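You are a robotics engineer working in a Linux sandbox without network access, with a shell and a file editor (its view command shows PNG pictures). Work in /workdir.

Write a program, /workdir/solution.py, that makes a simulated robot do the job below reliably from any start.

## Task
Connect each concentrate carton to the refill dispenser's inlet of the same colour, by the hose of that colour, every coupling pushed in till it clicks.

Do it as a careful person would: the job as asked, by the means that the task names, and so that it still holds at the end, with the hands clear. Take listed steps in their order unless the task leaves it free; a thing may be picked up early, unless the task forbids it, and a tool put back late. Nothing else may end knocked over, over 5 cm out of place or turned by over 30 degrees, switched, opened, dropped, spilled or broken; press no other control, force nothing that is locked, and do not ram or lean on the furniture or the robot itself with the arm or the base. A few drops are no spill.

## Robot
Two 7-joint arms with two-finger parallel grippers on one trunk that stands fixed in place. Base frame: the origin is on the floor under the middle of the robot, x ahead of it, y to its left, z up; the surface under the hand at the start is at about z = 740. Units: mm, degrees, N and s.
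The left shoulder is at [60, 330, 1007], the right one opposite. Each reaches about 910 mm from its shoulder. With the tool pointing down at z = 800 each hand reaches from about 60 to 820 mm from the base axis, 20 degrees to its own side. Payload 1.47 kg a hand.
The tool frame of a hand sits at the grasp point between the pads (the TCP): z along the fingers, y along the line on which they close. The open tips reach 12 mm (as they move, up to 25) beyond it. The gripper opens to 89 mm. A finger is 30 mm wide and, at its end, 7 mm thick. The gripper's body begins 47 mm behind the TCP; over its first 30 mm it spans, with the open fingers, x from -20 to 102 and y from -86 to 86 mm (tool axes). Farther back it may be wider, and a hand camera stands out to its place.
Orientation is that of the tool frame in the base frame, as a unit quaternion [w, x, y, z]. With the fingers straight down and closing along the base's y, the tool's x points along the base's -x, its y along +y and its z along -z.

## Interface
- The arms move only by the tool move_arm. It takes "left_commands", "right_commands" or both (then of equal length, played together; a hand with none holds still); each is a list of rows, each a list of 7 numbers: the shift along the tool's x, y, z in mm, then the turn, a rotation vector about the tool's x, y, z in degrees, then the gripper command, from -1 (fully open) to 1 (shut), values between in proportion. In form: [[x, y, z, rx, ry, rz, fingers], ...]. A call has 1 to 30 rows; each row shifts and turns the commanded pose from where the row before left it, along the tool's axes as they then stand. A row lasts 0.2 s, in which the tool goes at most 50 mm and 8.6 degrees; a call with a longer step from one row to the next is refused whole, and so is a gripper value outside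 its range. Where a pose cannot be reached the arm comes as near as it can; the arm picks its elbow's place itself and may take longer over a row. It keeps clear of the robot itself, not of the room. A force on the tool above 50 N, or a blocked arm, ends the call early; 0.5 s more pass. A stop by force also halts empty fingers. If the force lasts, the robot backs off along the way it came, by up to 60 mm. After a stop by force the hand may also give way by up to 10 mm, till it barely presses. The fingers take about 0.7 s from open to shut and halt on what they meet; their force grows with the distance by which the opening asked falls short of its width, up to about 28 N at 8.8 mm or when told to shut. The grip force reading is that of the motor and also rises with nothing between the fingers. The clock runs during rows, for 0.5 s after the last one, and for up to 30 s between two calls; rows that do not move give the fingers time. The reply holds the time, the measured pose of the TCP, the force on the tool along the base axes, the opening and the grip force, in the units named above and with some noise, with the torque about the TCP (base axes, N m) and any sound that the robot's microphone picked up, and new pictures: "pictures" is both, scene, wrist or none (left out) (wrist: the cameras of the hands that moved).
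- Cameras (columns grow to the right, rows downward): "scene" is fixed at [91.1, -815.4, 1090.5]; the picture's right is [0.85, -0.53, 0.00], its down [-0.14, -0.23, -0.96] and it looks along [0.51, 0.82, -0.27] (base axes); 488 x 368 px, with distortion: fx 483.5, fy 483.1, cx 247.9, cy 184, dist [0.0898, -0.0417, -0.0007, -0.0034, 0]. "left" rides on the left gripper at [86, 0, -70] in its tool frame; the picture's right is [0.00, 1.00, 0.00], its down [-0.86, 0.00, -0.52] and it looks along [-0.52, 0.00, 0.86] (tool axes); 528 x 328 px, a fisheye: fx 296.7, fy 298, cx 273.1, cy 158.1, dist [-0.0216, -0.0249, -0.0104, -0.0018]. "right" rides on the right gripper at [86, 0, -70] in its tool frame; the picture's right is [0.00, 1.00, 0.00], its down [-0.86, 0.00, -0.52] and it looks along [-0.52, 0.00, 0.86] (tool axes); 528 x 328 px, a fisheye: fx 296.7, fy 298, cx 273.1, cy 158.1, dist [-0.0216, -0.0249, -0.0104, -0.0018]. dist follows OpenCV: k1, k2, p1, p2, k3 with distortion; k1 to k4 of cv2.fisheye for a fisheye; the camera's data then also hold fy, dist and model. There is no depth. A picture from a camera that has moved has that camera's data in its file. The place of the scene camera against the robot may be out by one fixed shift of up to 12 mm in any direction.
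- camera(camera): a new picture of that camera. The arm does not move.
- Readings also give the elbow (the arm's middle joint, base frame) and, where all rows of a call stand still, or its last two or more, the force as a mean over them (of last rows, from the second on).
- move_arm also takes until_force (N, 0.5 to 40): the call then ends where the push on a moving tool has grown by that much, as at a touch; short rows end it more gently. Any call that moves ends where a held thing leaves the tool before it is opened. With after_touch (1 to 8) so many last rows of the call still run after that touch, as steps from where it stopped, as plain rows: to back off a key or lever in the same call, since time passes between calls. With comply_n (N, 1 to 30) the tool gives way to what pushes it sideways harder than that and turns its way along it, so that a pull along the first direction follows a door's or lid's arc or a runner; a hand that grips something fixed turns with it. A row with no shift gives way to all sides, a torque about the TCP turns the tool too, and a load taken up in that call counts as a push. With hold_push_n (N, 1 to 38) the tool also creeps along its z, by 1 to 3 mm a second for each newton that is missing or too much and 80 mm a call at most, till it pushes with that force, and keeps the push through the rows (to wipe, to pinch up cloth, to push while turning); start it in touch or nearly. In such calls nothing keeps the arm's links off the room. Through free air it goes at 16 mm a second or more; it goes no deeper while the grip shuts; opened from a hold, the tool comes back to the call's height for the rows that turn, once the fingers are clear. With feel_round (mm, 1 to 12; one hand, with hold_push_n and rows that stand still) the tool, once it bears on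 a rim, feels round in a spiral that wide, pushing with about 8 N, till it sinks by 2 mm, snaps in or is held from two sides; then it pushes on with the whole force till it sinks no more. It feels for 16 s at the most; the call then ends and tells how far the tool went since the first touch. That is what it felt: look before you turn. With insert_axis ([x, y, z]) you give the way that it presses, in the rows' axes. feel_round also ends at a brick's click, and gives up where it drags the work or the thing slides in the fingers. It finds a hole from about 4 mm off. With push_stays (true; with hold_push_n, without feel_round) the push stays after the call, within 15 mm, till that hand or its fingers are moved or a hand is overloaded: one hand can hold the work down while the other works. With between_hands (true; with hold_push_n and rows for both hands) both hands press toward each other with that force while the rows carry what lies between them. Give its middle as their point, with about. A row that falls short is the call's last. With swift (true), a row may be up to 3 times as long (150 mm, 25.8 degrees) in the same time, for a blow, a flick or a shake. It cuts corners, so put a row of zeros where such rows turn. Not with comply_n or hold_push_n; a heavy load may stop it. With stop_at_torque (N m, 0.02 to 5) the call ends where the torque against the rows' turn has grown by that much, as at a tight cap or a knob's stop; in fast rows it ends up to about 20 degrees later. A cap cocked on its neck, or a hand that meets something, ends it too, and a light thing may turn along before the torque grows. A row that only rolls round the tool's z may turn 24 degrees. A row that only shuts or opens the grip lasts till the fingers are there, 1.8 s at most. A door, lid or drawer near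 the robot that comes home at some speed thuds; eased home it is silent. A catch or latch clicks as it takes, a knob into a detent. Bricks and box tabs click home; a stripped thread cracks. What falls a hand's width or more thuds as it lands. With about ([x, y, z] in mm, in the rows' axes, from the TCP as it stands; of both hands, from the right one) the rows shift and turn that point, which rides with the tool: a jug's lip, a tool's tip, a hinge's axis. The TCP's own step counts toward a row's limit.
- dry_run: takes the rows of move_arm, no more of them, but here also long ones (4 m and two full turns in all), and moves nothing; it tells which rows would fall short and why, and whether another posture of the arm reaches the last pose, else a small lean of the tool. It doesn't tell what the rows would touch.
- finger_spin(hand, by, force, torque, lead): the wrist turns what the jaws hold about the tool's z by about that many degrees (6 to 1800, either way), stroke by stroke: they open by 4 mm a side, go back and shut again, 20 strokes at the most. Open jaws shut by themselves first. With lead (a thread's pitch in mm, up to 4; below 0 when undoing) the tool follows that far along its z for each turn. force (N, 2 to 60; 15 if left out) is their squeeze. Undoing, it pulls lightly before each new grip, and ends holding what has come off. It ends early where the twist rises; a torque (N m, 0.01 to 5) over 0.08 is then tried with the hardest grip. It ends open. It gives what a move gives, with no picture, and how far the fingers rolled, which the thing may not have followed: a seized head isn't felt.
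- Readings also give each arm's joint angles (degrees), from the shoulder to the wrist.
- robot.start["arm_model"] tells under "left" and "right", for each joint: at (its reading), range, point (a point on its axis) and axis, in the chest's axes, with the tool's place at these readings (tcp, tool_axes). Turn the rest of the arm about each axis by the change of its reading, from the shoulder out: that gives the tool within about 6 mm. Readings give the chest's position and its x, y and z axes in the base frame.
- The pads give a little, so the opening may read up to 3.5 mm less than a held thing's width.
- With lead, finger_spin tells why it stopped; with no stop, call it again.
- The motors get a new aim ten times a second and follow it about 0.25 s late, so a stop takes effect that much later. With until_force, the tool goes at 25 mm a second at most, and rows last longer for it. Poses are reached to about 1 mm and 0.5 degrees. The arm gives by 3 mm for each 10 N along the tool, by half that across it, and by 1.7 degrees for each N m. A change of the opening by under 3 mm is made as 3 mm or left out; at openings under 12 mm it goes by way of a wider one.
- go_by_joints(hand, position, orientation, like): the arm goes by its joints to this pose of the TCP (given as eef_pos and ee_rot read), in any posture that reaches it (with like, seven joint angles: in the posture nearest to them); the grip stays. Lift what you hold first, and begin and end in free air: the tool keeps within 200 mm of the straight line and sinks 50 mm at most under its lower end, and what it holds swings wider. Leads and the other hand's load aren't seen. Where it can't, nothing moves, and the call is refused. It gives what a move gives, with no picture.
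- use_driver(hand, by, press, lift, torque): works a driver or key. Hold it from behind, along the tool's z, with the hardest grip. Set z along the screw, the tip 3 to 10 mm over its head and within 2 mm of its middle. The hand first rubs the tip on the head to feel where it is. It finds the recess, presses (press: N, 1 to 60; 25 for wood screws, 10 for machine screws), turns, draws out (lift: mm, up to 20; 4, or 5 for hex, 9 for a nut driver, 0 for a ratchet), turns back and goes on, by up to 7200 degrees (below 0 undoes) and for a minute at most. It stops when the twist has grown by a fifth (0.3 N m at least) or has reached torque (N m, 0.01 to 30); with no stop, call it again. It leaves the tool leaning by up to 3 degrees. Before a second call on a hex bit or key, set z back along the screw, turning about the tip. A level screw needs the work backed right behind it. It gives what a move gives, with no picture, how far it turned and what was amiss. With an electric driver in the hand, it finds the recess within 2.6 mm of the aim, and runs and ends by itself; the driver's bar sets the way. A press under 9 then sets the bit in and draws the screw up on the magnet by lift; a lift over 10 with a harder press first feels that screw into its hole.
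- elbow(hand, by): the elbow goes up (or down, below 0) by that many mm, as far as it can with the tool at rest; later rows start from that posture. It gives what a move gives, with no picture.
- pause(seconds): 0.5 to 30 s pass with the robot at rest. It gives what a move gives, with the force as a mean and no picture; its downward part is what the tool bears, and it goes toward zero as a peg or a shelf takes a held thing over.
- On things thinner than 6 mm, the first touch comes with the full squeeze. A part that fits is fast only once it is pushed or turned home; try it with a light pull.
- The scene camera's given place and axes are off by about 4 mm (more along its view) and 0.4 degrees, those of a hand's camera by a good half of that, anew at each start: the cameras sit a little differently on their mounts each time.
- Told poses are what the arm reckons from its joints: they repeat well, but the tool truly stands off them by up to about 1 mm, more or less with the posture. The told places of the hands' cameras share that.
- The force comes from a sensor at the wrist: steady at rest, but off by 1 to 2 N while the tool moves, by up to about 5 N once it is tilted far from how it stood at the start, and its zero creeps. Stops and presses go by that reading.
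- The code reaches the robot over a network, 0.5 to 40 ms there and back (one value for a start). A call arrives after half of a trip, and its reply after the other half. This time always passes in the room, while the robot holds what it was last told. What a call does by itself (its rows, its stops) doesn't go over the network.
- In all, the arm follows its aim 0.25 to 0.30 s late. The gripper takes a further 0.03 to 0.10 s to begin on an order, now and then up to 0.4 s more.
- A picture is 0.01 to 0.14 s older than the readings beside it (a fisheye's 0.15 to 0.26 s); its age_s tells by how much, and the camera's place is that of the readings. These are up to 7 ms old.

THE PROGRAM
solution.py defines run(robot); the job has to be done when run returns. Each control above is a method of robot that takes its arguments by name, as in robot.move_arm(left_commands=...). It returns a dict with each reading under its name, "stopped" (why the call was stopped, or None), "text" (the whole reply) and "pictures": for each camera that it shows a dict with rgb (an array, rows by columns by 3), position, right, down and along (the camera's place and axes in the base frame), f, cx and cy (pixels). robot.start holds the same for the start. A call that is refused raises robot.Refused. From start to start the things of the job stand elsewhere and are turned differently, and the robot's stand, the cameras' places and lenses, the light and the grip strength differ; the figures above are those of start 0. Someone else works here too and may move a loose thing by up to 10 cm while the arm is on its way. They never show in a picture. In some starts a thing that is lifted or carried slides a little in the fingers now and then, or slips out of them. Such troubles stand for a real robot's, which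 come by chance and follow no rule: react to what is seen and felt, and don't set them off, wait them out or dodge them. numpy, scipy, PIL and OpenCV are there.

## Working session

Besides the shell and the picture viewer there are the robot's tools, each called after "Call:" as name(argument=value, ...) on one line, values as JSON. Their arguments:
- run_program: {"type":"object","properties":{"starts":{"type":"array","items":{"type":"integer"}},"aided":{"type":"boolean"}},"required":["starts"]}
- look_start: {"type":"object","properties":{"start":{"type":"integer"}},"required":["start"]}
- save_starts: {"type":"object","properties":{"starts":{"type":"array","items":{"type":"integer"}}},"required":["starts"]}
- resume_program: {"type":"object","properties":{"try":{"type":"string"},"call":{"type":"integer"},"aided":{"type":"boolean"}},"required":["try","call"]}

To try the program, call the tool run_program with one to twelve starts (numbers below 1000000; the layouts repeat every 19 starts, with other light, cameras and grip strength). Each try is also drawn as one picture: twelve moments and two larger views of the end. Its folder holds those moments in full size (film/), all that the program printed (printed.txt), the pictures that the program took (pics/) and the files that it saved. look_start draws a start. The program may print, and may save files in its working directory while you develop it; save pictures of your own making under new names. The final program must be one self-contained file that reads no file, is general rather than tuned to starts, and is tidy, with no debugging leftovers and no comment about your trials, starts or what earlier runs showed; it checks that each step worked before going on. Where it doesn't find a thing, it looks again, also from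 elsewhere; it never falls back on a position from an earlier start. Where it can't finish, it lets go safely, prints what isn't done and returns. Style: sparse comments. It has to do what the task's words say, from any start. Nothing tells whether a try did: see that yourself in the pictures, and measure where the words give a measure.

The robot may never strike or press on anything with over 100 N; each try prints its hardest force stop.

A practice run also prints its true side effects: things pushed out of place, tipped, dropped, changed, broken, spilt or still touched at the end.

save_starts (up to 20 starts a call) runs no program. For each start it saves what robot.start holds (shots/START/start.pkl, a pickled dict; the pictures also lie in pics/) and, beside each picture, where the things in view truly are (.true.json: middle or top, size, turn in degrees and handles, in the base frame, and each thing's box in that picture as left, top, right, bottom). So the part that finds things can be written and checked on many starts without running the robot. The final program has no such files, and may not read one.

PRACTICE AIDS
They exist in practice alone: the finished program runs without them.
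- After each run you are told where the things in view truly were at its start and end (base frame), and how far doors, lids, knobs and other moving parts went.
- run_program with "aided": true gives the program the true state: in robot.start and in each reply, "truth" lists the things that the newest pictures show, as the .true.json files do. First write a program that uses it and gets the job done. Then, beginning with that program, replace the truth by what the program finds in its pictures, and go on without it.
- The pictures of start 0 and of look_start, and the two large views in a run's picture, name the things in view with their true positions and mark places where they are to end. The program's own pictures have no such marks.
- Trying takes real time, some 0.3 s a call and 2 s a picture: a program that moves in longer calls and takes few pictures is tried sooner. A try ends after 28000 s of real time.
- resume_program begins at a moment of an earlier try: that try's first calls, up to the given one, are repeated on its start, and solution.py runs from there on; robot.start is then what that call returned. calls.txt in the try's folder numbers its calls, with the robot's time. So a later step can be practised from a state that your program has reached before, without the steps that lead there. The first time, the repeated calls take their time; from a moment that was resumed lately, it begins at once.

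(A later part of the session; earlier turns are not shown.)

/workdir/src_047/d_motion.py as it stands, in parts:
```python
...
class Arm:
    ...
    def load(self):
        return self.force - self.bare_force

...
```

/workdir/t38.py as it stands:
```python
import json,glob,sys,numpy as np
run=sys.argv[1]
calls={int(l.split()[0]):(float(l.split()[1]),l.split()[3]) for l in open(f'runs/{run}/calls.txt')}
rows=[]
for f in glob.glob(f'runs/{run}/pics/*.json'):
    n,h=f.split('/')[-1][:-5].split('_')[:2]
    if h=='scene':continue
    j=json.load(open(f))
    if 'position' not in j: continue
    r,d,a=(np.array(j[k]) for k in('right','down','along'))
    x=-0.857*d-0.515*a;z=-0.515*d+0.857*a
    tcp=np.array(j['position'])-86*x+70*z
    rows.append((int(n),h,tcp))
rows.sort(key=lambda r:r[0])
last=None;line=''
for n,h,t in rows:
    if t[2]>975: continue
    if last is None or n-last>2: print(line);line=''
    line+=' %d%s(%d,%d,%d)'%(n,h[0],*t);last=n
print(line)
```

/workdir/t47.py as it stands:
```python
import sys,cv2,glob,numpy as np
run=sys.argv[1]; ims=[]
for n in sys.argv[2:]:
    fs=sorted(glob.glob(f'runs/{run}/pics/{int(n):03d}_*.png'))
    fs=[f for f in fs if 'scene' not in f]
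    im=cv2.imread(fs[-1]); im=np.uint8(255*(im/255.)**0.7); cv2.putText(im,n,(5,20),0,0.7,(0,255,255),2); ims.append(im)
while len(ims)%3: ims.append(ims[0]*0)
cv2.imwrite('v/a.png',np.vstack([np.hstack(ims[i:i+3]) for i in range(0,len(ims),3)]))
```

Call:
resume_program(try="048_start217", call=155, aided=true)

```text
start 217: the program ran to its end; ended at 306 s after 2 calls; force stops 1, the hardest at 147 N; side effects: refill dispenser was pushed out of place; purple hose b is still touched; picture: runs/051_start217/film.png
truly, at the start (base frame, mm): purple hose middle [293.0, 211.0, 745.0]; purple hose coupling middle [435.0, 216.0, 749.0], turned -105.0 degrees; purple hose coupling middle [409.0, 126.0, 749.0], turned -111.0 degrees; blue hose middle [280.0, 247.0, 748.0]; blue hose coupling middle [326.0, 395.0, 750.0], turned -31.0 degrees; blue hose coupling middle [417.0, 294.0, 750.0], turned -54.0 degrees; pink hose middle [341.0, -1.0, 747.0]; pink hose coupling middle [472.0, 66.0, 749.0], turned -77.0 degrees; pink hose coupling middle [473.0, -11.0, 749.0], turned -76.0 degrees; green hose middle [319.0, -298.0, 744.0]; green hose coupling middle [458.0, -269.0, 749.0], turned -62.0 degrees; green hose coupling middle [420.0, -199.0, 749.0], turned -62.0 degrees; yellow hose middle [301.0, -108.0, 746.0]; yellow hose coupling middle [441.0, -149.0, 749.0], turned -93.0 degrees; yellow hose coupling middle [431.0, -88.0, 750.0], turned -99.0 degrees; whitener carton middle [632.0, -165.0, 790.0], turned -90.0 degrees
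truly, at the end (base frame, mm): purple hose middle [380.0, 104.0, 750.0]; purple hose coupling middle [486.0, 193.0, 749.0], turned -84.0 degrees; purple hose coupling middle [538.0, 34.0, 775.0], turned -90.0 degrees; blue hose middle [347.0, 135.0, 750.0]; blue hose coupling middle [328.0, 281.0, 750.0], turned -7.0 degrees; blue hose coupling middle [407.0, 257.0, 750.0], turned -13.0 degrees; pink hose middle [379.0, 83.0, 751.0]; pink hose coupling middle [482.0, 219.0, 750.0], turned -50.0 degrees; pink hose coupling middle [524.0, 15.0, 749.0], turned -95.0 degrees; green hose middle [319.0, -298.0, 744.0]; green hose coupling middle [458.0, -269.0, 749.0], turned -62.0 degrees; green hose coupling middle [420.0, -199.0, 749.0], turned -62.0 degrees; yellow hose middle [410.0, -46.0, 746.0]; yellow hose coupling middle [476.0, -176.0, 749.0], turned -136.0 degrees; yellow hose coupling middle [552.0, -69.0, 772.0], turned -90.0 degrees; refill dispenser middle [601.0, 11.0, 897.0], turned -90.0 degrees
time 306.3
left_eef_pos [527.0, 34.9, 793.9]
left_ee_rot [0.106, 0.004, 0.994, 0.0]
left_ft_force [-4.1, 0.4, -2.7]
left_wrist_torque [-0.08, 0.08, -0.05]
left_width 18.0
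stopped None
heard None
purple hose coupling [486.0, 193.0, 749.0] -84.0
purple hose coupling [538.0, 34.0, 775.0] -90.0
yellow hose coupling [476.0, -176.0, 749.0] -136.0
yellow hose coupling [552.0, -69.0, 772.0] -90.0
refill dispenser [601.0, 11.0, 897.0] -90.0
```

```bash
cd /workdir; ls runs/050_start217/pics runs/051_start217/pics
```

```text
runs/050_start217/pics:
192_left.json
192_left.png
193_scene.json
193_scene.png

runs/051_start217/pics:
191_left.json
191_left.png
192_scene.json
192_scene.png
```

```bash
cd /workdir && python3 - <<'E'
import cv2,numpy as np
a=cv2.imread('runs/051_start217/pics/191_left.png');b=cv2.imread('runs/051_start217/pics/192_scene.png');c=cv2.imread('runs/048_start217/pics/159_left.png')
g=lambda im:np.uint8(255*(im/255.)**0.7)
b=cv2.resize(b,(int(b.shape[1]*656/b.shape[0]),656),interpolation=cv2.INTER_CUBIC)
cv2.imwrite('v/a.png',np.hstack([np.vstack([g(c),g(a)]),g(b)]))
E
grep -h "dispenser" -r shots/*/pics/*.true.json start0/pics/*.json 2>/dev/null | head -2 | cut -c1-100; python3 - <<'E'
import json,glob
n=0
for f in glob.glob('/workdir/shots/*/**/*.true.json',recursive=True):
    j=json.load(open(f)); T=j if isinstance(j,list) else j.get('things',[])
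    for t in T:
        if 'dispenser' in t['name'] and n<3: print(f,t); n+=1
E
```

```text
(no output)
```

View /workdir/v/a.png

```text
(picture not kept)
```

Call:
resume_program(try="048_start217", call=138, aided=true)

```text
start 217: the program ran to its end; ended at 286 s after 2 calls; force stops 1, the hardest at 147 N; side effects: refill dispenser was pushed out of place; purple hose b is still touched; picture: runs/052_start217/film.png
truly, at the start (base frame, mm): purple hose middle [293.0, 211.0, 745.0]; purple hose coupling middle [435.0, 216.0, 749.0], turned -105.0 degrees; purple hose coupling middle [409.0, 126.0, 749.0], turned -111.0 degrees; blue hose middle [280.0, 247.0, 748.0]; blue hose coupling middle [326.0, 395.0, 750.0], turned -31.0 degrees; blue hose coupling middle [417.0, 294.0, 750.0], turned -54.0 degrees; pink hose middle [341.0, -1.0, 747.0]; pink hose coupling middle [472.0, 66.0, 749.0], turned -77.0 degrees; pink hose coupling middle [473.0, -11.0, 749.0], turned -76.0 degrees; green hose middle [319.0, -298.0, 744.0]; green hose coupling middle [458.0, -269.0, 749.0], turned -62.0 degrees; green hose coupling middle [420.0, -199.0, 749.0], turned -62.0 degrees; yellow hose middle [301.0, -108.0, 746.0]; yellow hose coupling middle [441.0, -149.0, 749.0], turned -93.0 degrees; yellow hose coupling middle [431.0, -88.0, 750.0], turned -99.0 degrees; whitener carton middle [632.0, -165.0, 790.0], turned -90.0 degrees
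truly, at the end (base frame, mm): purple hose middle [375.0, 107.0, 751.0]; purple hose coupling middle [484.0, 192.0, 749.0], turned -85.0 degrees; purple hose coupling middle [529.0, 35.0, 780.0], turned -90.0 degrees; blue hose middle [343.0, 138.0, 750.0]; blue hose coupling middle [329.0, 285.0, 750.0], turned -9.0 degrees; blue hose coupling middle [410.0, 257.0, 750.0], turned -16.0 degrees; pink hose middle [378.0, 82.0, 751.0]; pink hose coupling middle [481.0, 218.0, 750.0], turned -51.0 degrees; pink hose coupling middle [524.0, 15.0, 749.0], turned -95.0 degrees; green hose middle [319.0, -298.0, 744.0]; green hose coupling middle [458.0, -269.0, 749.0], turned -62.0 degrees; green hose coupling middle [420.0, -199.0, 749.0], turned -62.0 degrees; yellow hose middle [410.0, -46.0, 746.0]; yellow hose coupling middle [476.0, -176.0, 749.0], turned -136.0 degrees; yellow hose coupling middle [552.0, -69.0, 771.0], turned -90.0 degrees; refill dispenser middle [601.0, 11.0, 897.0], turned -90.0 degrees
time 286.2
left_eef_pos [518.0, 35.5, 798.9]
left_ee_rot [0.105, 0.002, 0.994, 0.003]
left_ft_force [-0.9, 0.9, -0.4]
left_wrist_torque [-0.11, -0.1, -0.04]
left_width 18.4
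stopped None
heard None
purple hose coupling [484.0, 192.0, 749.0] -85.0
purple hose coupling [529.0, 35.0, 780.0] -90.0
yellow hose coupling [476.0, -176.0, 749.0] -136.0
yellow hose coupling [552.0, -69.0, 771.0] -90.0
refill dispenser [601.0, 11.0, 897.0] -90.0
```

```bash
cd /workdir && cat solution.py | head -5 && ls runs | tail -4
```

```text
def run(robot):
    s = robot.start
    for k in ("time", "left_eef_pos", "left_ee_rot", "left_ft_force", "left_wrist_torque", "left_width", "stopped", "heard"):
        print(k, s.get(k))
    r = robot.camera(camera="left")
049_start217
050_start217
051_start217
052_start217
```

Call:
resume_program(try="048_start217", call=132, aided=true)

```text
start 217: the program ran to its end; ended at 279 s after 2 calls; force stops 1, the hardest at 147 N; side effects: refill dispenser was pushed out of place; purple hose b is still touched; picture: runs/053_start217/film.png
truly, at the start (base frame, mm): purple hose middle [293.0, 211.0, 745.0]; purple hose coupling middle [435.0, 216.0, 749.0], turned -105.0 degrees; purple hose coupling middle [409.0, 126.0, 749.0], turned -111.0 degrees; blue hose middle [280.0, 247.0, 748.0]; blue hose coupling middle [326.0, 395.0, 750.0], turned -31.0 degrees; blue hose coupling middle [417.0, 294.0, 750.0], turned -54.0 degrees; pink hose middle [341.0, -1.0, 747.0]; pink hose coupling middle [472.0, 66.0, 749.0], turned -77.0 degrees; pink hose coupling middle [473.0, -11.0, 749.0], turned -76.0 degrees; green hose middle [319.0, -298.0, 744.0]; green hose coupling middle [458.0, -269.0, 749.0], turned -62.0 degrees; green hose coupling middle [420.0, -199.0, 749.0], turned -62.0 degrees; yellow hose middle [301.0, -108.0, 746.0]; yellow hose coupling middle [441.0, -149.0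, 749.0], turned -93.0 degrees; yellow hose coupling middle [431.0, -88.0, 750.0], turned -99.0 degrees; whitener carton middle [632.0, -165.0, 790.0], turned -90.0 degrees
truly, at the end (base frame, mm): purple hose middle [366.0, 110.0, 751.0]; purple hose coupling middle [483.0, 191.0, 749.0], turned -86.0 degrees; purple hose coupling middle [513.0, 33.0, 781.0], turned -90.0 degrees; blue hose middle [336.0, 142.0, 750.0]; blue hose coupling middle [329.0, 291.0, 750.0], turned -10.0 degrees; blue hose coupling middle [414.0, 256.0, 750.0], turned -21.0 degrees; pink hose middle [377.0, 83.0, 751.0]; pink hose coupling middle [480.0, 217.0, 750.0], turned -52.0 degrees; pink hose coupling middle [525.0, 15.0, 749.0], turned -95.0 degrees; green hose middle [319.0, -298.0, 744.0]; green hose coupling middle [458.0, -269.0, 749.0], turned -62.0 degrees; green hose coupling middle [420.0, -199.0, 749.0], turned -62.0 degrees; yellow hose middle [410.0, -46.0, 747.0]; yellow hose coupling middle [476.0, -176.0, 749.0], turned -136.0 degrees; yellow hose coupling middle [552.0, -68.0, 774.0], turned -91.0 degrees; refill dispenser middle [601.0, 12.0, 900.0], turned -90.0 degrees
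time 279.1
left_eef_pos [502.4, 32.6, 800.3]
left_ee_rot [0.102, 0.003, 0.995, 0.0]
left_ft_force [-0.9, -0.2, -0.4]
left_wrist_torque [0.0, -0.11, -0.03]
left_width 18.4
stopped stopped in row 2 (left hand): the force on the tool passed its limit at 147 N (the readings are from after the stop); the commanded pose is now the measured one
heard None
purple hose coupling [483.0, 191.0, 749.0] -86.0
purple hose coupling [513.0, 32.0, 781.0] -90.0
yellow hose coupling [476.0, -176.0, 749.0] -136.0
yellow hose coupling [553.0, -70.0, 785.0] -91.0
refill dispenser [605.0, 12.0, 907.0] -90.0
```

Call:
resume_program(try="048_start217", call=131, aided=true)

```text
start 217: the program ran to its end; ended at 278 s after 2 calls; force stops 0; side effects: refill dispenser was pushed out of place; purple hose b is still touched; picture: runs/054_start217/film.png
truly, at the start (base frame, mm): purple hose middle [293.0, 211.0, 745.0]; purple hose coupling middle [435.0, 216.0, 749.0], turned -105.0 degrees; purple hose coupling middle [409.0, 126.0, 749.0], turned -111.0 degrees; blue hose middle [280.0, 247.0, 748.0]; blue hose coupling middle [326.0, 395.0, 750.0], turned -31.0 degrees; blue hose coupling middle [417.0, 294.0, 750.0], turned -54.0 degrees; pink hose middle [341.0, -1.0, 747.0]; pink hose coupling middle [472.0, 66.0, 749.0], turned -77.0 degrees; pink hose coupling middle [473.0, -11.0, 749.0], turned -76.0 degrees; green hose middle [319.0, -298.0, 744.0]; green hose coupling middle [458.0, -269.0, 749.0], turned -62.0 degrees; green hose coupling middle [420.0, -199.0, 749.0], turned -62.0 degrees; yellow hose middle [301.0, -108.0, 746.0]; yellow hose coupling middle [441.0, -149.0, 749.0], turned -93.0 degrees; yellow hose coupling middle [431.0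, -88.0, 750.0], turned -99.0 degrees; whitener carton middle [632.0, -165.0, 790.0], turned -90.0 degrees
truly, at the end (base frame, mm): purple hose middle [368.0, 116.0, 752.0]; purple hose coupling middle [483.0, 192.0, 749.0], turned -90.0 degrees; purple hose coupling middle [517.0, 34.0, 779.0], turned -90.0 degrees; blue hose middle [336.0, 154.0, 751.0]; blue hose coupling middle [320.0, 304.0, 750.0], turned -6.0 degrees; blue hose coupling middle [417.0, 268.0, 750.0], turned -19.0 degrees; pink hose middle [387.0, 73.0, 753.0]; pink hose coupling middle [492.0, 220.0, 758.0], turned -49.0 degrees; pink hose coupling middle [526.0, -21.0, 749.0], turned -104.0 degrees; green hose middle [319.0, -298.0, 744.0]; green hose coupling middle [458.0, -269.0, 749.0], turned -62.0 degrees; green hose coupling middle [420.0, -199.0, 749.0], turned -62.0 degrees; yellow hose middle [395.0, -62.0, 752.0]; yellow hose coupling middle [476.0, -173.0, 749.0], turned -129.0 degrees; yellow hose coupling middle [539.0, -85.0, 780.0], turned -91.0 degrees; refill dispenser middle [633.0, -5.0, 875.0], turned -90.0 degrees
time 278.2
left_eef_pos [503.3, 35.1, 799.8]
left_ee_rot [0.102, 0.002, 0.995, 0.001]
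left_ft_force [-0.8, 0.6, -0.4]
left_wrist_torque [-0.05, -0.1, -0.03]
left_width 18.0
stopped None
heard None
purple hose coupling [483.0, 192.0, 749.0] -90.0
purple hose coupling [517.0, 34.0, 779.0] -90.0
yellow hose coupling [476.0, -173.0, 749.0] -129.0
yellow hose coupling [539.0, -85.0, 780.0] -91.0
refill dispenser [633.0, -5.0, 875.0] -90.0
```

```bash
cd /workdir && cat src/b_vision.py
```

```text
@dataclass(eq=False)
class Socket:
    colour: str
    centre: np.ndarray
    yaw: float = 0.0  # of the way in
    score: float = 0.0
    backed: bool = False
    shoves: int = 0
    filled: bool = False  # a nose is in it,
    home: bool = False  # and has clicked

    @property
    def inward(self):
        return heading(self.yaw)


@dataclass(eq=False)
class Coupling:
    colour: str
    centre: np.ndarray
    yaw: float
    pitch: float = 0.0
    roll: float = 0.0
    score: float = 0.0
    socket: Socket = None
    leg: np.ndarray = None

    @property
    def axes(self):
        return axes(self.yaw, self.pitch, self.roll)

    def at(self, along):
        return self.centre + along * self.axes[:, 0]


def ring(radius, count):
    angles = np.arange(count) * 2 * np.pi / count
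    return radius * np.stack([np.zeros(count), np.cos(angles), np.sin(angles)], axis=1)


def socket_scores(views, centres, yaw=0.0):
    """For each colour, how much these places look like an upright disc with a dark hole."""
    total, seen = {name: 0.0 for name in COLOURS}, 0.0
    shape = np.vstack([ring(10.0, 8), ring(18.5, 8), np.zeros((1, 3))]) @ axes(yaw).T
    for view in views:
        uv = view.project(centres[:, None] + shape)
        weight = sample(view.clear, uv).min(axis=1) * (view.origin[2] - centres[:, 2] < 1.5 * np.abs(
            (centres - view.origin) @ heading(yaw)))
        light, chroma = sample(view.light, uv), sample(view.chroma, uv)
        hole = np.clip((np.sort(light[:, :8], axis=1)[:, 2] - light[:, 16]) / 0.3, 0, 1)
        rim = np.linalg.norm(chroma[:, :8] - chroma[:, 8:16], axis=2) + np.abs(light[:, :8] - light[:, 8:16])
        rim = np.clip(rim / 0.35, 0, 1).mean(axis=1)
        for name in COLOURS:
            disc = sample(view.masks[name], uv[:, :8]).mean(axis=1)
            total[name] = total[name] + weight * disc * rim * (0.2 + 0.8 * hole)
        seen = seen + weight
    return {name: score / np.maximum(seen, 1.5) for name, score in total.items()}


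def find_sockets(views, table, low, high, yaw=0.0):
    """The two likeliest sockets of each colour between two corners (x, y)."""
    grid = np.mgrid[low[0]:high[0]:3.0, low[1]:high[1]:3.0, 0:1].reshape(3, -1).T + UP * (table + SOCKET_HEIGHT)
    tinted = np.zeros(len(grid), bool)
    for view in views:
        tinted |= sample(cv2.dilate(view.coloured, np.ones((5, 5))), view.project(grid)) > 0.5
    grid, sockets = grid[tinted], []
    if len(grid):
        for name, scores in socket_scores(views, grid, yaw).items():
            for _ in range(2):
                best = scores.argmax()
                sockets.append(Socket(name, grid[best], yaw, scores[best]))
                scores = np.where(np.abs(grid[:, 1] - grid[best, 1]) < 45, 0.0, scores)
    return [socket for socket in sockets if socket.score > 0.35]


def fit_socket(views, socket, table):
    """Refines a socket's place and turn from the edges of its disc and hole in near views."""
    offsets = np.mgrid[-14:14.1:2, -10:10.1:2, -6:6.1:2].reshape(3, -1).T
    scores = socket_scores(views, socket.centre + offsets, socket.yaw)[socket.colour]
    if scores.max() < 0.3:
        return None
    fit = np.r_[socket.centre + np.average(offsets, axis=0, weights=(scores / scores.max()) ** 12), socket.yaw, 0, 0]
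    spokes = ring(1.0, 28)
    for reach in (3.5, 2.0, 1.2):
        marks, turned = [], spokes @ axes(fit[3]).T
        for view in views:
            logs = np.log(view.rgb + 8.0)
            paint = np.median(sample(logs, view.project(fit[:3] + 10.0 * turned)), axis=0)
            ground = np.median(sample(logs, view.project(fit[:3] + 19.0 * turned)), axis=0)
            outward = logs @ ((ground - paint) / np.sum((ground - paint) ** 2)).astype("f4")
            for kind, (radius, image) in enumerate(((DISC_RADIUS, outward), (HOLE_RADIUS, view.light))):
                uv = view.project(fit[:3] + radius * turned)
                run = np.roll(uv, 1, axis=0) - np.roll(uv, -1, axis=0)
                normals = unit(run[:, ::-1] * [1, -1])
                normals *= np.sign(np.sum(normals * (uv - uv.mean(axis=0))))
                shift, slope = find_edges(image, uv, normals, max(2.0, reach * view.scale(fit[:3])))
                weight = np.clip(slope / 0.12, 0, 1) * sample(view.clear, uv)
                marks.append((view, kind, radius, uv + shift[:, None] * normals, normals, weight))

        def errors(x):
            turned = spokes @ axes(x[3]).T
            misses = [(((view.project(x[:3] + radius * turned) - found) * normals).sum(axis=1) + x[4 + kind]) * weight
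                      for view, kind, radius, found, normals, weight in marks]
            priors = [0.02 * (x[3] - socket.yaw), 0.5 * (x[2] - table - SOCKET_HEIGHT)]
            return np.concatenate([*misses, x[4:] * 0.5, priors])

        fit = least_squares(errors, fit, loss="cauchy", f_scale=0.5).x
    score = socket_scores(views, fit[None, :3], fit[3])[socket.colour][0]
    return Socket(socket.colour, fit[:3], fit[3], score) if score > 0.55 else None


def outline(eye):
    """Points on a coupling's coloured silhouette and their outward normals, in its own frame, seen from eye."""
    half = np.array([BODY_HALF, BODY_SIDE / 2, BODY_SIDE / 2])
    core = half - BODY_ROUNDING
    points, runs, outs = [], [], []
    for k, i, j in ((0, 1, 2), (1, 2, 0), (2, 0, 1)):
        for a, b in ((1, 1), (1, -1), (-1, 1), (-1, -1)):
            if (a * eye[i] > core[i]) != (b * eye[j] > core[j]):
                for place in np.linspace(-0.9, 0.9, 7 if k == 0 else 5):
                    point = np.zeros(3)
                    point[[k, i, j]] = place, a, b
                    points.append(point * core)
                    runs.append(np.eye(3)[k])
                    outs.append(point * (1 - np.eye(3)[k]))
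    points, runs, outs = np.array(points), np.array(runs), np.array(outs)
    normals = unit(np.cross(runs, points - eye))
    normals *= np.sign((normals * outs).sum(axis=1))[:, None]
    points = points + BODY_ROUNDING * normals

    stations = np.array([-15.0, -17.5, -20.0, -25.0, -29.0, -33.0])
    radii = np.array([5.3, 5.0, 4.7, HOSE_RADIUS, HOSE_RADIUS, HOSE_RADIUS])
    beads, sizes = np.outer(stations, [1, 0, 0]), radii + 1.2
    if eye[0] > 0:
        beads, sizes = np.vstack([beads, np.outer([15, 19, 23, 26], [1, 0, 0])]), np.r_[sizes, [5.5] * 4]
    gaps = np.linalg.norm(np.cross(unit(points - eye)[:, None], beads - eye), axis=2)
    bare = (gaps > sizes).all(axis=1)

    side = unit(np.cross([1.0, 0.0, 0.0], eye))
    sides = np.repeat([side, -side], len(stations), axis=0)
    tail = np.tile(beads[:len(stations)], (2, 1)) + sides * np.tile(radii, 2)[:, None]
    bounds = (np.array([-half - 1, half + 1])[:, None] - eye) / (tail - eye + 1e-9)
    free = bounds.min(axis=0).max(axis=1) > bounds.max(axis=0).min(axis=1)
    return np.vstack([points[bare], tail[free]]), np.vstack([normals[bare], sides[free]])


CORE_POINTS = np.array([[x, y, 0.0] for x in (-9, -3, 3, 9) for y in (-5, 0, 5)])
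TAIL_POINTS = np.outer([-17.0, -21.0, -26.0, -31.0, -36.0], [1, 0, 0])


def coupling_scores(views, coupling, offsets, margin=2.0):
    """How well a coupling, moved by each offset, matches its colour's masks; up to 1."""
    turn, total, seen = coupling.axes, 0.0, 0.0
    for view in views:
        rim, normals = outline((view.origin - coupling.centre) @ turn)
        apart = max(margin, 2.0 / view.scale(coupling.centre)) * normals
        local = np.vstack([rim - apart, rim + apart, CORE_POINTS, TAIL_POINTS, [[NOSE_TIP, 0, 0]]])
        uv = view.project(coupling.centre + local @ turn.T)
        weight = (sample(view.clear, uv) > 0.99).mean() ** 6
        shifts = view.project(coupling.centre + offsets) - view.project(coupling.centre)
        own = sample(view.masks[coupling.colour], uv + shifts[:, None])
        other = sample(view.coloured, uv + shifts[:, None]) - own
        count = len(rim)
        inside, outside = own[:, :count] + 0.5 * other[:, :count], own[:, count:2 * count]
        filled = (own + 0.6 * other)[:, 2 * count:]
        core, tail, nose = filled[:, :len(CORE_POINTS)], filled[:, len(CORE_POINTS):-1], own[:, -1]
        solid = core.mean(axis=1) * np.clip(2.5 * own[:, 2 * count:2 * count + len(CORE_POINTS)].mean(axis=1), 0, 1)
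        match = (inside - outside).mean(axis=1) * solid * (0.6 + 0.4 * tail.mean(axis=1)) * (1 - 0.15 * nose)
        total, seen = total + weight * match, seen + weight
    return total / max(seen, 0.9)


def fit_coupling(views, coupling, table, reaches=(3.5, 2.0, 1.5)):
    """Refines a coupling's pose from the edges of its colour in the views."""
    fit = np.r_[coupling.centre, coupling.yaw, coupling.pitch, coupling.roll, 0.0]
    for reach in reaches:
        turn, marks = axes(*fit[3:6]), []
        for view in views:
            rim, normals = outline((view.origin - fit[:3]) @ turn)
            uv = view.project(fit[:3] + rim @ turn.T)
            normals = unit(view.project(fit[:3] + (rim + 0.1 * normals) @ turn.T) - uv)
            tint = np.minimum(view.tints[coupling.colour], 1.0)
            shift, slope = find_edges(-tint, uv, normals, max(2.0, reach * view.scale(fit[:3])))
            found = uv + shift[:, None] * normals
            beyond = sample(view.coloured, found + 3 * normals)
            weight = np.clip(slope / 0.12 - 0.2, 0, 1) * sample(view.clear, found + 2 * normals) * (1 - 0.6 * beyond)
            marks.append((view, rim, found, normals, weight))

        def errors(x):
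            turn = axes(*x[3:6])
            misses = [(((view.project(x[:3] + rim @ turn.T) - found) * normals).sum(axis=1) + x[6]) * weight
                      for view, rim, found, normals, weight in marks]
            rise = x[2] - table - BODY_SIDE / 2
            return np.concatenate([*misses, [0.04 * rise, 0.5 * min(rise + 2, 0), 0.06 * x[4], 0.06 * x[5], x[6]]])

        fit = least_squares(errors, fit, loss="cauchy", f_scale=0.8, x_scale=[1, 1, 1, 3, 3, 3, 0.3], max_nfev=15).x
    result = Coupling(coupling.colour, fit[:3], wrap(fit[3]), fit[4], fit[5])
    result.score = coupling_scores(views, result, np.zeros((1, 3)))[0]
    return result


def lay_on_table(coupling, views, table):
    """Blur makes a coupling look higher and more nose-up than it is; a low one lies flat or on its front edge."""
    rise = coupling.centre[2] - table - BODY_SIDE / 2
    dip = 1.5 + 0.8 * (rise - coupling.pitch)
    dip *= dip > 2.7
    hover = rise - BODY_HALF * np.sin(np.radians(dip))
    if hover < 3.2 and coupling.pitch < 9:
        sight = np.mean([view.origin for view in views], axis=0) - coupling.centre
        coupling.centre, coupling.pitch = coupling.centre - sight * hover / sight[2], -dip
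    else:
        coupling.pitch -= EDGE_PITCH


def match_coupling(views, colour, place, table, yaws=range(0, 360, 15), span=9.0):
    """The coupling of this colour that fits best near a place."""
    offsets = np.mgrid[-span:span + 0.1:span / 4, -span:span + 0.1:span / 4, -3:7:3.0].reshape(3, -1).T
    trials = []
    for yaw in yaws:
        scores = coupling_scores(views, Coupling(colour, place, yaw), offsets, 3.0)
        trials.append(Coupling(colour, place + offsets[scores.argmax()], yaw, score=scores.max()))
    first = max(trials, key=lambda trial: trial.score)
    if first.score < 0.2:
        return first
    rivals = [t for t in trials if abs(wrap(t.yaw - first.yaw)) > 40 and t.score > 0.75 * first.score]
    starts = [first] + sorted(rivals, key=lambda trial: -trial.score)[:2]
    return max((fit_coupling(views, start, table) for start in starts), key=lambda fit: fit.score)


def thick_places(views, colour, table, low, high):
    """Places between two corners where all views show something of this colour that is thicker than a hose."""
    pitch = 3.0
    plane = np.moveaxis(np.mgrid[low[0]:high[0]:pitch, low[1]:high[1]:pitch, 0:1][..., 0], 0, -1)
    best, height = np.zeros(plane.shape[:2], "f4"), np.zeros(plane.shape[:2])
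    for rise in (9.0, 17.0, 27.0, 38.0):
        total, seen = 0.0, 0.0
        for view in views:
            uv = view.project(plane + UP * (table + rise))
            weight = sample(view.clear, uv)
            total, seen = total + weight * sample(view.masks[colour], uv), seen + weight
        filled = cv2.GaussianBlur(((total / np.maximum(seen, 1)) ** 2).astype("f4"), (0, 0), 5.5 / pitch)
        filled *= 1 - 0.003 * rise
        best, height = np.maximum(best, filled), np.where(filled > best, rise, height)
    peaks = np.argwhere((best > 0.3) & (best == cv2.dilate(best, np.ones((5, 5)))))
    peaks = sorted(peaks, key=lambda peak: -best[tuple(peak)])
    return [plane[tuple(peak)] + UP * (table + height[tuple(peak)]) for peak in peaks]


def nearest_views(views, place, count=4):
    shown = [view for view in views if sample(view.clear, view.project(place + ring(20.0, 4))).min() > 0.99]
    return sorted(shown, key=lambda view: np.linalg.norm(view.origin - place))[:count]


def find_couplings(views, colour, table, low, high, is_free):
    """Couplings of one colour between two corners (x, y), the clearest first."""
    found = []
    for place in list(filter(is_free, thick_places(views, colour, table, low, high)))[:6]:
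        near = nearest_views(views, place)
        if near:
            found.append(match_coupling(near, colour, place, table))
    kept = []
    for coupling in sorted(found, key=lambda c: -c.score):
        if coupling.score > 0.3 and is_free(coupling.centre):
            if all(np.linalg.norm(coupling.centre - other.centre) > 15 for other in kept):
                kept.append(coupling)
    return kept


def hose_evidence(views, colour, points):
    """Along a hose's middle every view shows its colour, or that of a hose lying on it."""
    own, other, seen = 0.0, 0.0, 0.0
    for view in views:
        uv = view.project(points)
        weight = sample(view.clear, uv) * (300.0 / np.linalg.norm(points - view.origin, axis=-1)) ** 3
        mask = sample(view.masks[colour], uv)
        own, other, seen = own + weight * mask, other + weight * (sample(view.coloured, uv) - mask), seen + weight
    return own / np.maximum(seen, 0.2), other / np.maximum(seen, 0.2)


def trace_hose(views, coupling, table, length):
    """The middle line of a hose from a coupling's nose on, as far as it is seen."""
    step, beam = 10.0, 40
    turns, rises = np.mgrid[-32:33:8.0, -6:6.1:2.0].reshape(2, -1)
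    paths = np.array([[coupling.at(along) for along in (20.0, 10.0, 0.0, -10.0, -20.0)]])
    yaws, scores, best = np.array([coupling.yaw + 180.0]), np.zeros(1), (0.0, paths[0])
    views = sorted(views, key=lambda view: np.linalg.norm(view.origin - coupling.at(-150.0)))[:5]
    for _ in range(int(length / step) - 1):
        ahead = np.radians(yaws[:, None] + turns)
        moves = np.stack([step * np.cos(ahead), step * np.sin(ahead), rises + 0 * ahead], axis=-1)
        tips = paths[:, -1, None] + moves
        tips[..., 2] = np.maximum(tips[..., 2], table + HOSE_RADIUS)
        own, other = hose_evidence(views, coupling.colour, tips)
        gains = own + 0.45 * other - 0.3 - 0.2 * (turns / 32) ** 2
        gains -= 0.01 * np.abs(rises) + 0.001 * (tips[..., 2] - table)
        totals = (scores[:, None] + gains).ravel()
        order = np.argsort(-totals)[:20 * beam]
        cells = np.round(tips.reshape(-1, 3)[order] / [2.0, 2.0, 3.0])
        kept = order[np.sort(np.unique(cells, axis=0, return_index=True)[1])[:beam]]
        paths = np.concatenate([paths[kept // len(turns)], tips.reshape(-1, 1, 3)[kept]], axis=1)
        yaws, scores = np.degrees(ahead).ravel()[kept], totals[kept]
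        if scores[0] > best[0]:
            best = scores[0], paths[0]
    return best[1]


def find_ends(views, colour, table, area, known, is_free):
    """Adds the free ends of a hose to the known ones; a faint or missing end is sought by following the hose."""
    found = find_couplings(views, colour, table, *area, is_free) if len(known) < 2 else []
    ends = (known + found)[:2]
    if len(known) < 2 and ends and (len(ends) < 2 or ends[1].score < 0.6):
        line = trace_hose(views, ends[0], table, HOSE_LENGTH)
        if len(line) * 10.0 > HOSE_LENGTH - 40:
            run = line[-2] - line[-6]
            yaws = np.degrees(np.arctan2(run[1], run[0])) + np.arange(-45, 46, 15)
            for place in line[-1:-6:-2]:
                near = nearest_views(views, place)
                if near:
                    found.append(match_coupling(near, colour, place + UP * 3, table, yaws))
        rivals = [end for end in found
                  if np.linalg.norm(end.centre - ends[0].centre) > 15 and (end.score > 0.75 or is_free(end.centre))]
        merits = [end.score + 0.2 * (np.linalg.norm(end.centre - line[-2]) < 35) for end in rivals]
        ends[1:] = [rivals[np.argmax(merits)]] if rivals and max(merits) > 0.4 else []
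    for end in ends:
        end.leg = trace_hose(views, end, table, HOSE_LENGTH / 2)
    return ends


def resample(line, count):
    lengths = np.r_[0.0, np.cumsum(np.linalg.norm(np.diff(line, axis=0), axis=1))]
    return np.stack([np.interp(np.linspace(0, lengths[-1], count), lengths, column) for column in line.T], axis=1)


def lies_over(views, *ends):
    """Where the legs of two ends meet: whether the first is on top anywhere, and whether the second is."""
    lines = [resample(end.leg, 5 * len(end.leg)) for end in ends]
    gaps = np.linalg.norm(lines[0][:, None, :2] - lines[1][:, :2], axis=2)
    meetings, count = ndimage.label(gaps < 7.0, np.ones((3, 3)))
    verdicts = [False, False]
    for label in range(1, count + 1):
        if gaps[meetings == label].min() < 4.0:
            parts = [line[np.unique(rows)] for line, rows in zip(lines, np.nonzero(meetings == label))]
            hidden = [np.sort(hose_evidence(views, end.colour, part)[1])[-3:].mean() for end, part in zip(ends, parts)]
            lead = hidden[1] - hidden[0] + (parts[0][:, 2].mean() - parts[1][:, 2].mean()) / 15.0
            verdicts[int(lead < 0)] = True
    return verdicts


def slip_in_hand(view, coupling):
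    """How far a held coupling sits above its expected pose and how far its nose is raised, from its cross edges."""
    across, arc = np.array([-6.5, -5.0, -3.5, 3.5, 5.0, 6.5]), np.radians([-50, -30, -10, 10, 30, 50])
    edges = np.array([[[12.4, y, 8.4] for y in across], [[-12.4, y, 8.4] for y in across],
                      [[-12.4, y, -8.4] for y in 7.0 * np.tanh(across / 3)],
                      [[-13.0, 5.5 * np.sin(angle), 5.5 * np.cos(angle)] for angle in arc]])
    behind = np.array([[[-14.5 - gap, y, -10.5 - gap] for gap in (0.0, 1.5, 3.0)] for y in (-7.3, 7.3)])
    rises, pitches = np.mgrid[-17:9.1:0.25, -24:24.1:1.0].reshape(2, -1)
    turns = Rotation.from_euler("y", -pitches[:, None], degrees=True).as_matrix()

    def along(lines, image):
        local = np.einsum("nij,ekj->neki", turns, lines) + rises[:, None, None, None] * UP
        return sample(image, view.project(coupling.centre + local @ coupling.axes.T)).mean(axis=2)

    slope = np.gradient(cv2.GaussianBlur(np.log(view.rgb + 8), (0, 0), 1.0), axis=0)
    scores = np.sqrt(np.minimum(np.linalg.norm(along(edges, slope), axis=-1), 0.4)).sum(axis=1)
    scores -= 1.5 * along(behind, view.masks[coupling.colour]).min(axis=1)
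    best = np.argmax(scores - np.minimum((rises / 12) ** 2, np.abs(rises) / 30) - (pitches / 30) ** 2)
    return rises[best], pitches[best] - EDGE_PITCH
```

```bash
cd /workdir && cp solution_047.py solution.py && python3 t47.py 048_start217 295 766 769 773 793 838 841 1024 1565 && cp v/a.png v/b.png && python3 t38.py 047_start210 | cut -c1-170 | sed -n 1,200p | grep -n "(50[0-9],3[0-9],\(79\|80\)\|(50[0-9],7[0-9],\(79\|80\)" 
```

```text
5: 49l(503,75,801)
38: 1313l(503,33,803)
57: 2135l(507,34,808)
```

View /workdir/v/b.png

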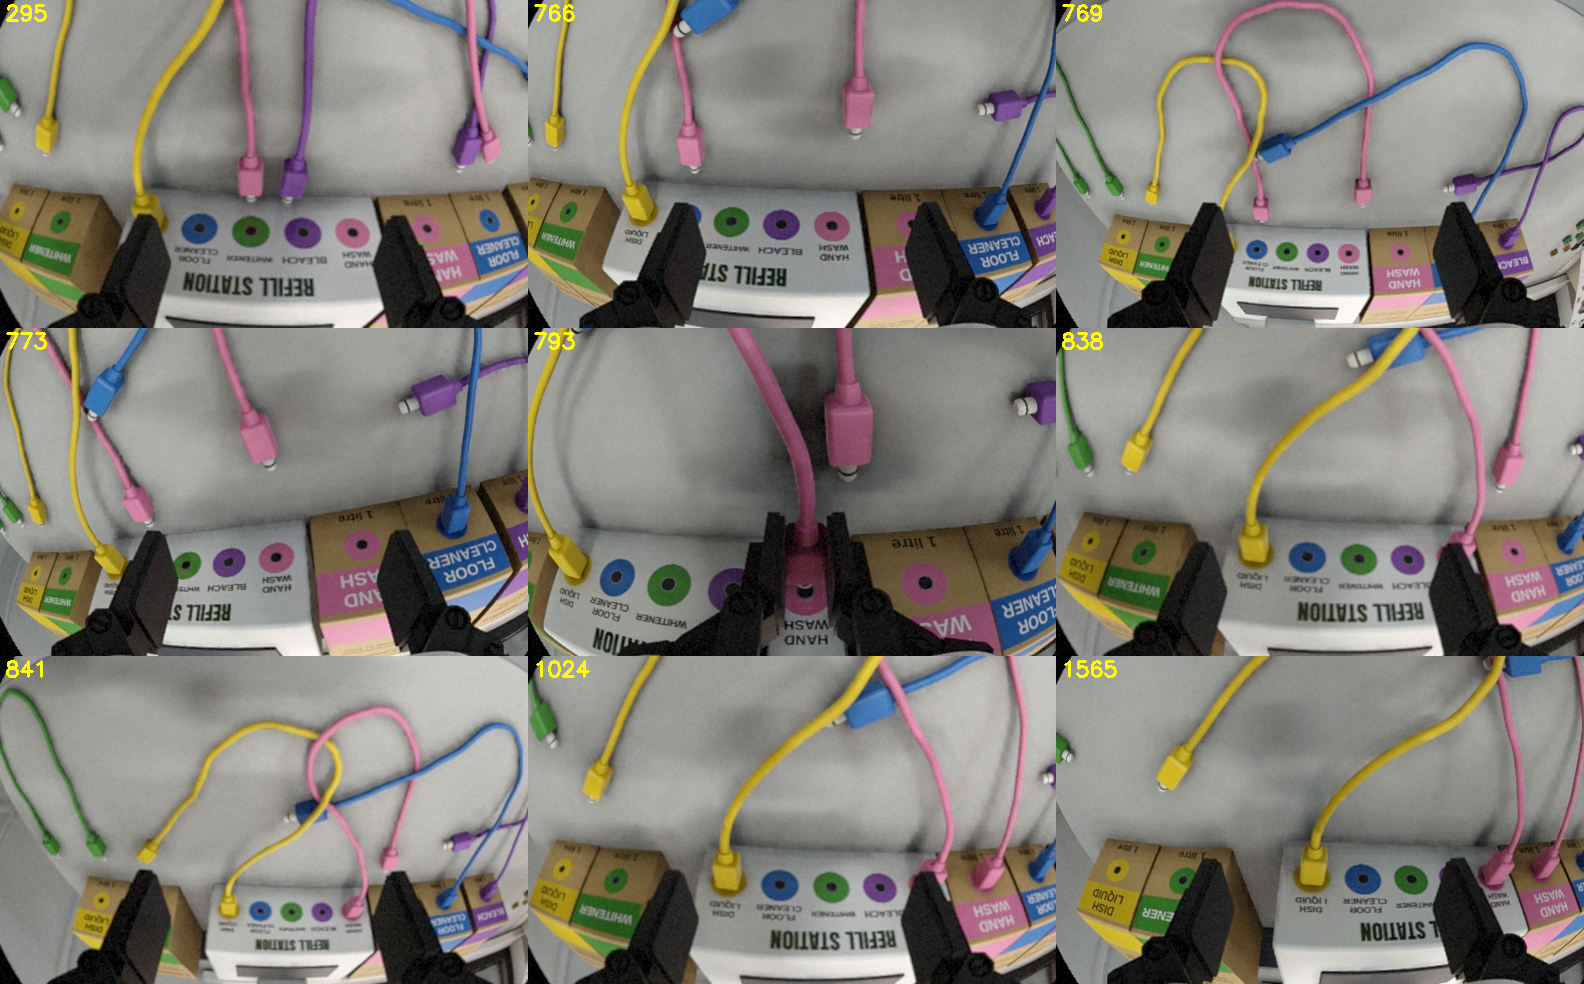

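```bash
cd /workdir && python3 - <<'E'
import glob,re,numpy as np
rows=[]
for f in glob.glob('runs/0[3-4]*/notes.txt'):
    T=open(f).read().split('\n')
    m=[l for l in T if l.startswith('sockets')]
    if not m: continue
    S=eval(m[-1][8:]); ys=np.array([s[1][1] for s in S])
    inl=[s for s in S if np.sort(np.abs(ys-s[1][1]))[1]<55]
    if len(inl)!=5: print(f,len(inl),sorted(ys))
    for l in T:
        g=re.match(r'   socket (\w+) \[(.*?)\] \(\(?\[(.*?)\]\)?, \(?(-?[\d.]+)',l)
        if g:
            a=np.array(g[2].split(),float);b=np.array(g[3].replace(',',' ').split(),float)
            if any(s[0]==g[1][:2] and abs(s[1][1]-a[1])<1.5 and abs(s[1][0]-a[0])<1.5 for s in inl): rows.append([*(b-a),float(g[4])])
r=np.array(rows);print(len(r));print(np.percentile(r,[0,1,10,50,90,99,100],axis=0).round(1))
E
python3 t38.py 047_start210 | cut -c1-200 | sed -n 34,62p; python3 t47.py 047_start210 907 1301 1313 2123 2135 2249
```

```text
52
[[-2.6 -2.9 -1.4 -0.6]
 [-2.2 -2.6 -1.3 -0.5]
 [-0.6 -1.7 -0.8 -0.4]
 [ 1.1 -0.2 -0.1  0. ]
 [ 2.3  2.   1.   0.3]
 [ 2.5  2.7  2.2  0.5]
 [ 2.6  2.8  2.3  0.6]]
 1182l(500,80,885) 1183l(451,36,856) 1184l(501,-8,886) 1186l(453,124,918) 1187l(420,162,894) 1188l(445,75,893) 1189l(418,114,883)
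 1214r(499,77,889) 1215r(449,32,858) 1216r(498,-12,888) 1218r(446,120,921) 1219r(429,145,887) 1221r(429,145,887) 1222r(434,73,866) 1223r(411,113,856)
 1241l(499,78,884) 1242l(451,34,857) 1243l(498,-10,885) 1245l(447,125,935) 1246l(419,166,881) 1247l(434,77,880) 1248l(411,119,870)
 1293l(499,78,886) 1294l(451,34,858) 1295l(500,-11,887) 1297l(420,118,925) 1298l(404,163,872) 1299l(396,75,871) 1300l(385,120,861)
 1313l(503,33,803)
 1455l(520,69,952) 1456l(472,77,926) 1457l(546,26,926) 1458l(501,39,916)
 1491l(497,157,908) 1492l(449,158,884) 1493l(530,121,883) 1494l(484,126,874)
 1507l(497,158,908) 1508l(448,156,882) 1509l(532,122,883) 1510l(483,125,872)
 1558l(470,121,907) 1559l(423,132,882) 1560l(493,77,881) 1561l(449,93,872)
 1582r(471,121,908) 1583r(424,132,883) 1584r(494,77,884) 1585r(449,93,873)
 1610l(476,131,908) 1611l(428,143,884) 1612l(500,88,883) 1613l(455,103,873)
 1650l(491,135,908) 1651l(443,142,883) 1652l(519,94,882) 1653l(473,105,874)
 1695l(441,85,908) 1696l(396,109,853) 1697l(451,36,852) 1698l(411,64,843)
 1726l(359,99,905) 1727l(316,75,851) 1728l(405,82,849) 1729l(362,63,840)
 1769l(275,58,904) 1770l(249,15,849) 1771l(323,67,849) 1772l(295,28,839)
 1797l(497,200,885) 1798l(449,155,857) 1799l(497,109,885) 1801l(418,120,910) 1803l(368,118,855) 1804l(453,85,855) 1805l(406,88,845)
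 1817l(501,155,800)
 1901l(498,80,888) 1902l(450,34,859) 1903l(498,-11,888) 1905l(443,181,907) 1906l(396,195,853) 1907l(464,136,852) 1908l(420,154,842)
 1931r(499,78,887) 1932r(451,32,858) 1933r(499,-12,888) 1935r(443,180,909) 1936r(395,195,854) 1937r(463,136,854) 1938r(420,153,843)
 1974r(497,78,886) 1975r(449,32,857) 1976r(498,-12,886) 1978r(445,191,908) 1979r(397,201,884) 1980r(471,149,884) 1981r(425,163,874)
 2018r(499,78,886) 2019r(449,33,857) 2020r(497,-12,887) 2022r(458,203,910) 2023r(410,210,885) 2024r(485,162,884) 2025r(439,173,875)
 2063r(499,79,885) 2064r(450,32,857) 2065r(499,-12,885) 2067r(469,213,906) 2068r(421,217,881) 2069r(500,174,880) 2070r(453,183,871)
 2110l(500,80,884) 2111l(453,35,855) 2112l(501,-10,884) 2114l(457,171,909) 2115l(408,180,884) 2116l(481,128,884) 2117l(437,142,874)
 2135l(507,34,808)Traceback (most recent call last):
  File "/workdir/t47.py", line 6, in <module>
    im=cv2.imread(fs[-1]); im=np.uint8(255*(im/255.)**0.7); cv2.putText(im,n,(5,20),0,0.7,(0,255,255),2); ims.append(im)
                  ~~^^^^
IndexError: list index out of range
```

View /workdir/v/a.png

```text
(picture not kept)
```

```bash
cd /workdir && python3 t47.py 047_start210 1189 1248 1313 1458 1494 1908 2025 2117 2135 && cat ed.py
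```

```text
A, B, C, D, E, F = ('/workdir/src/%s.py' % n for n in ('a_core', 'b_vision', 'c_plan', 'd_motion', 'e_scene', 'f_job'))
def sub(path, old, new):
    s = open(path).read(); assert s.count(old) == 1, (path, s.count(old), old); open(path, 'w').write(s.replace(old, new))
```

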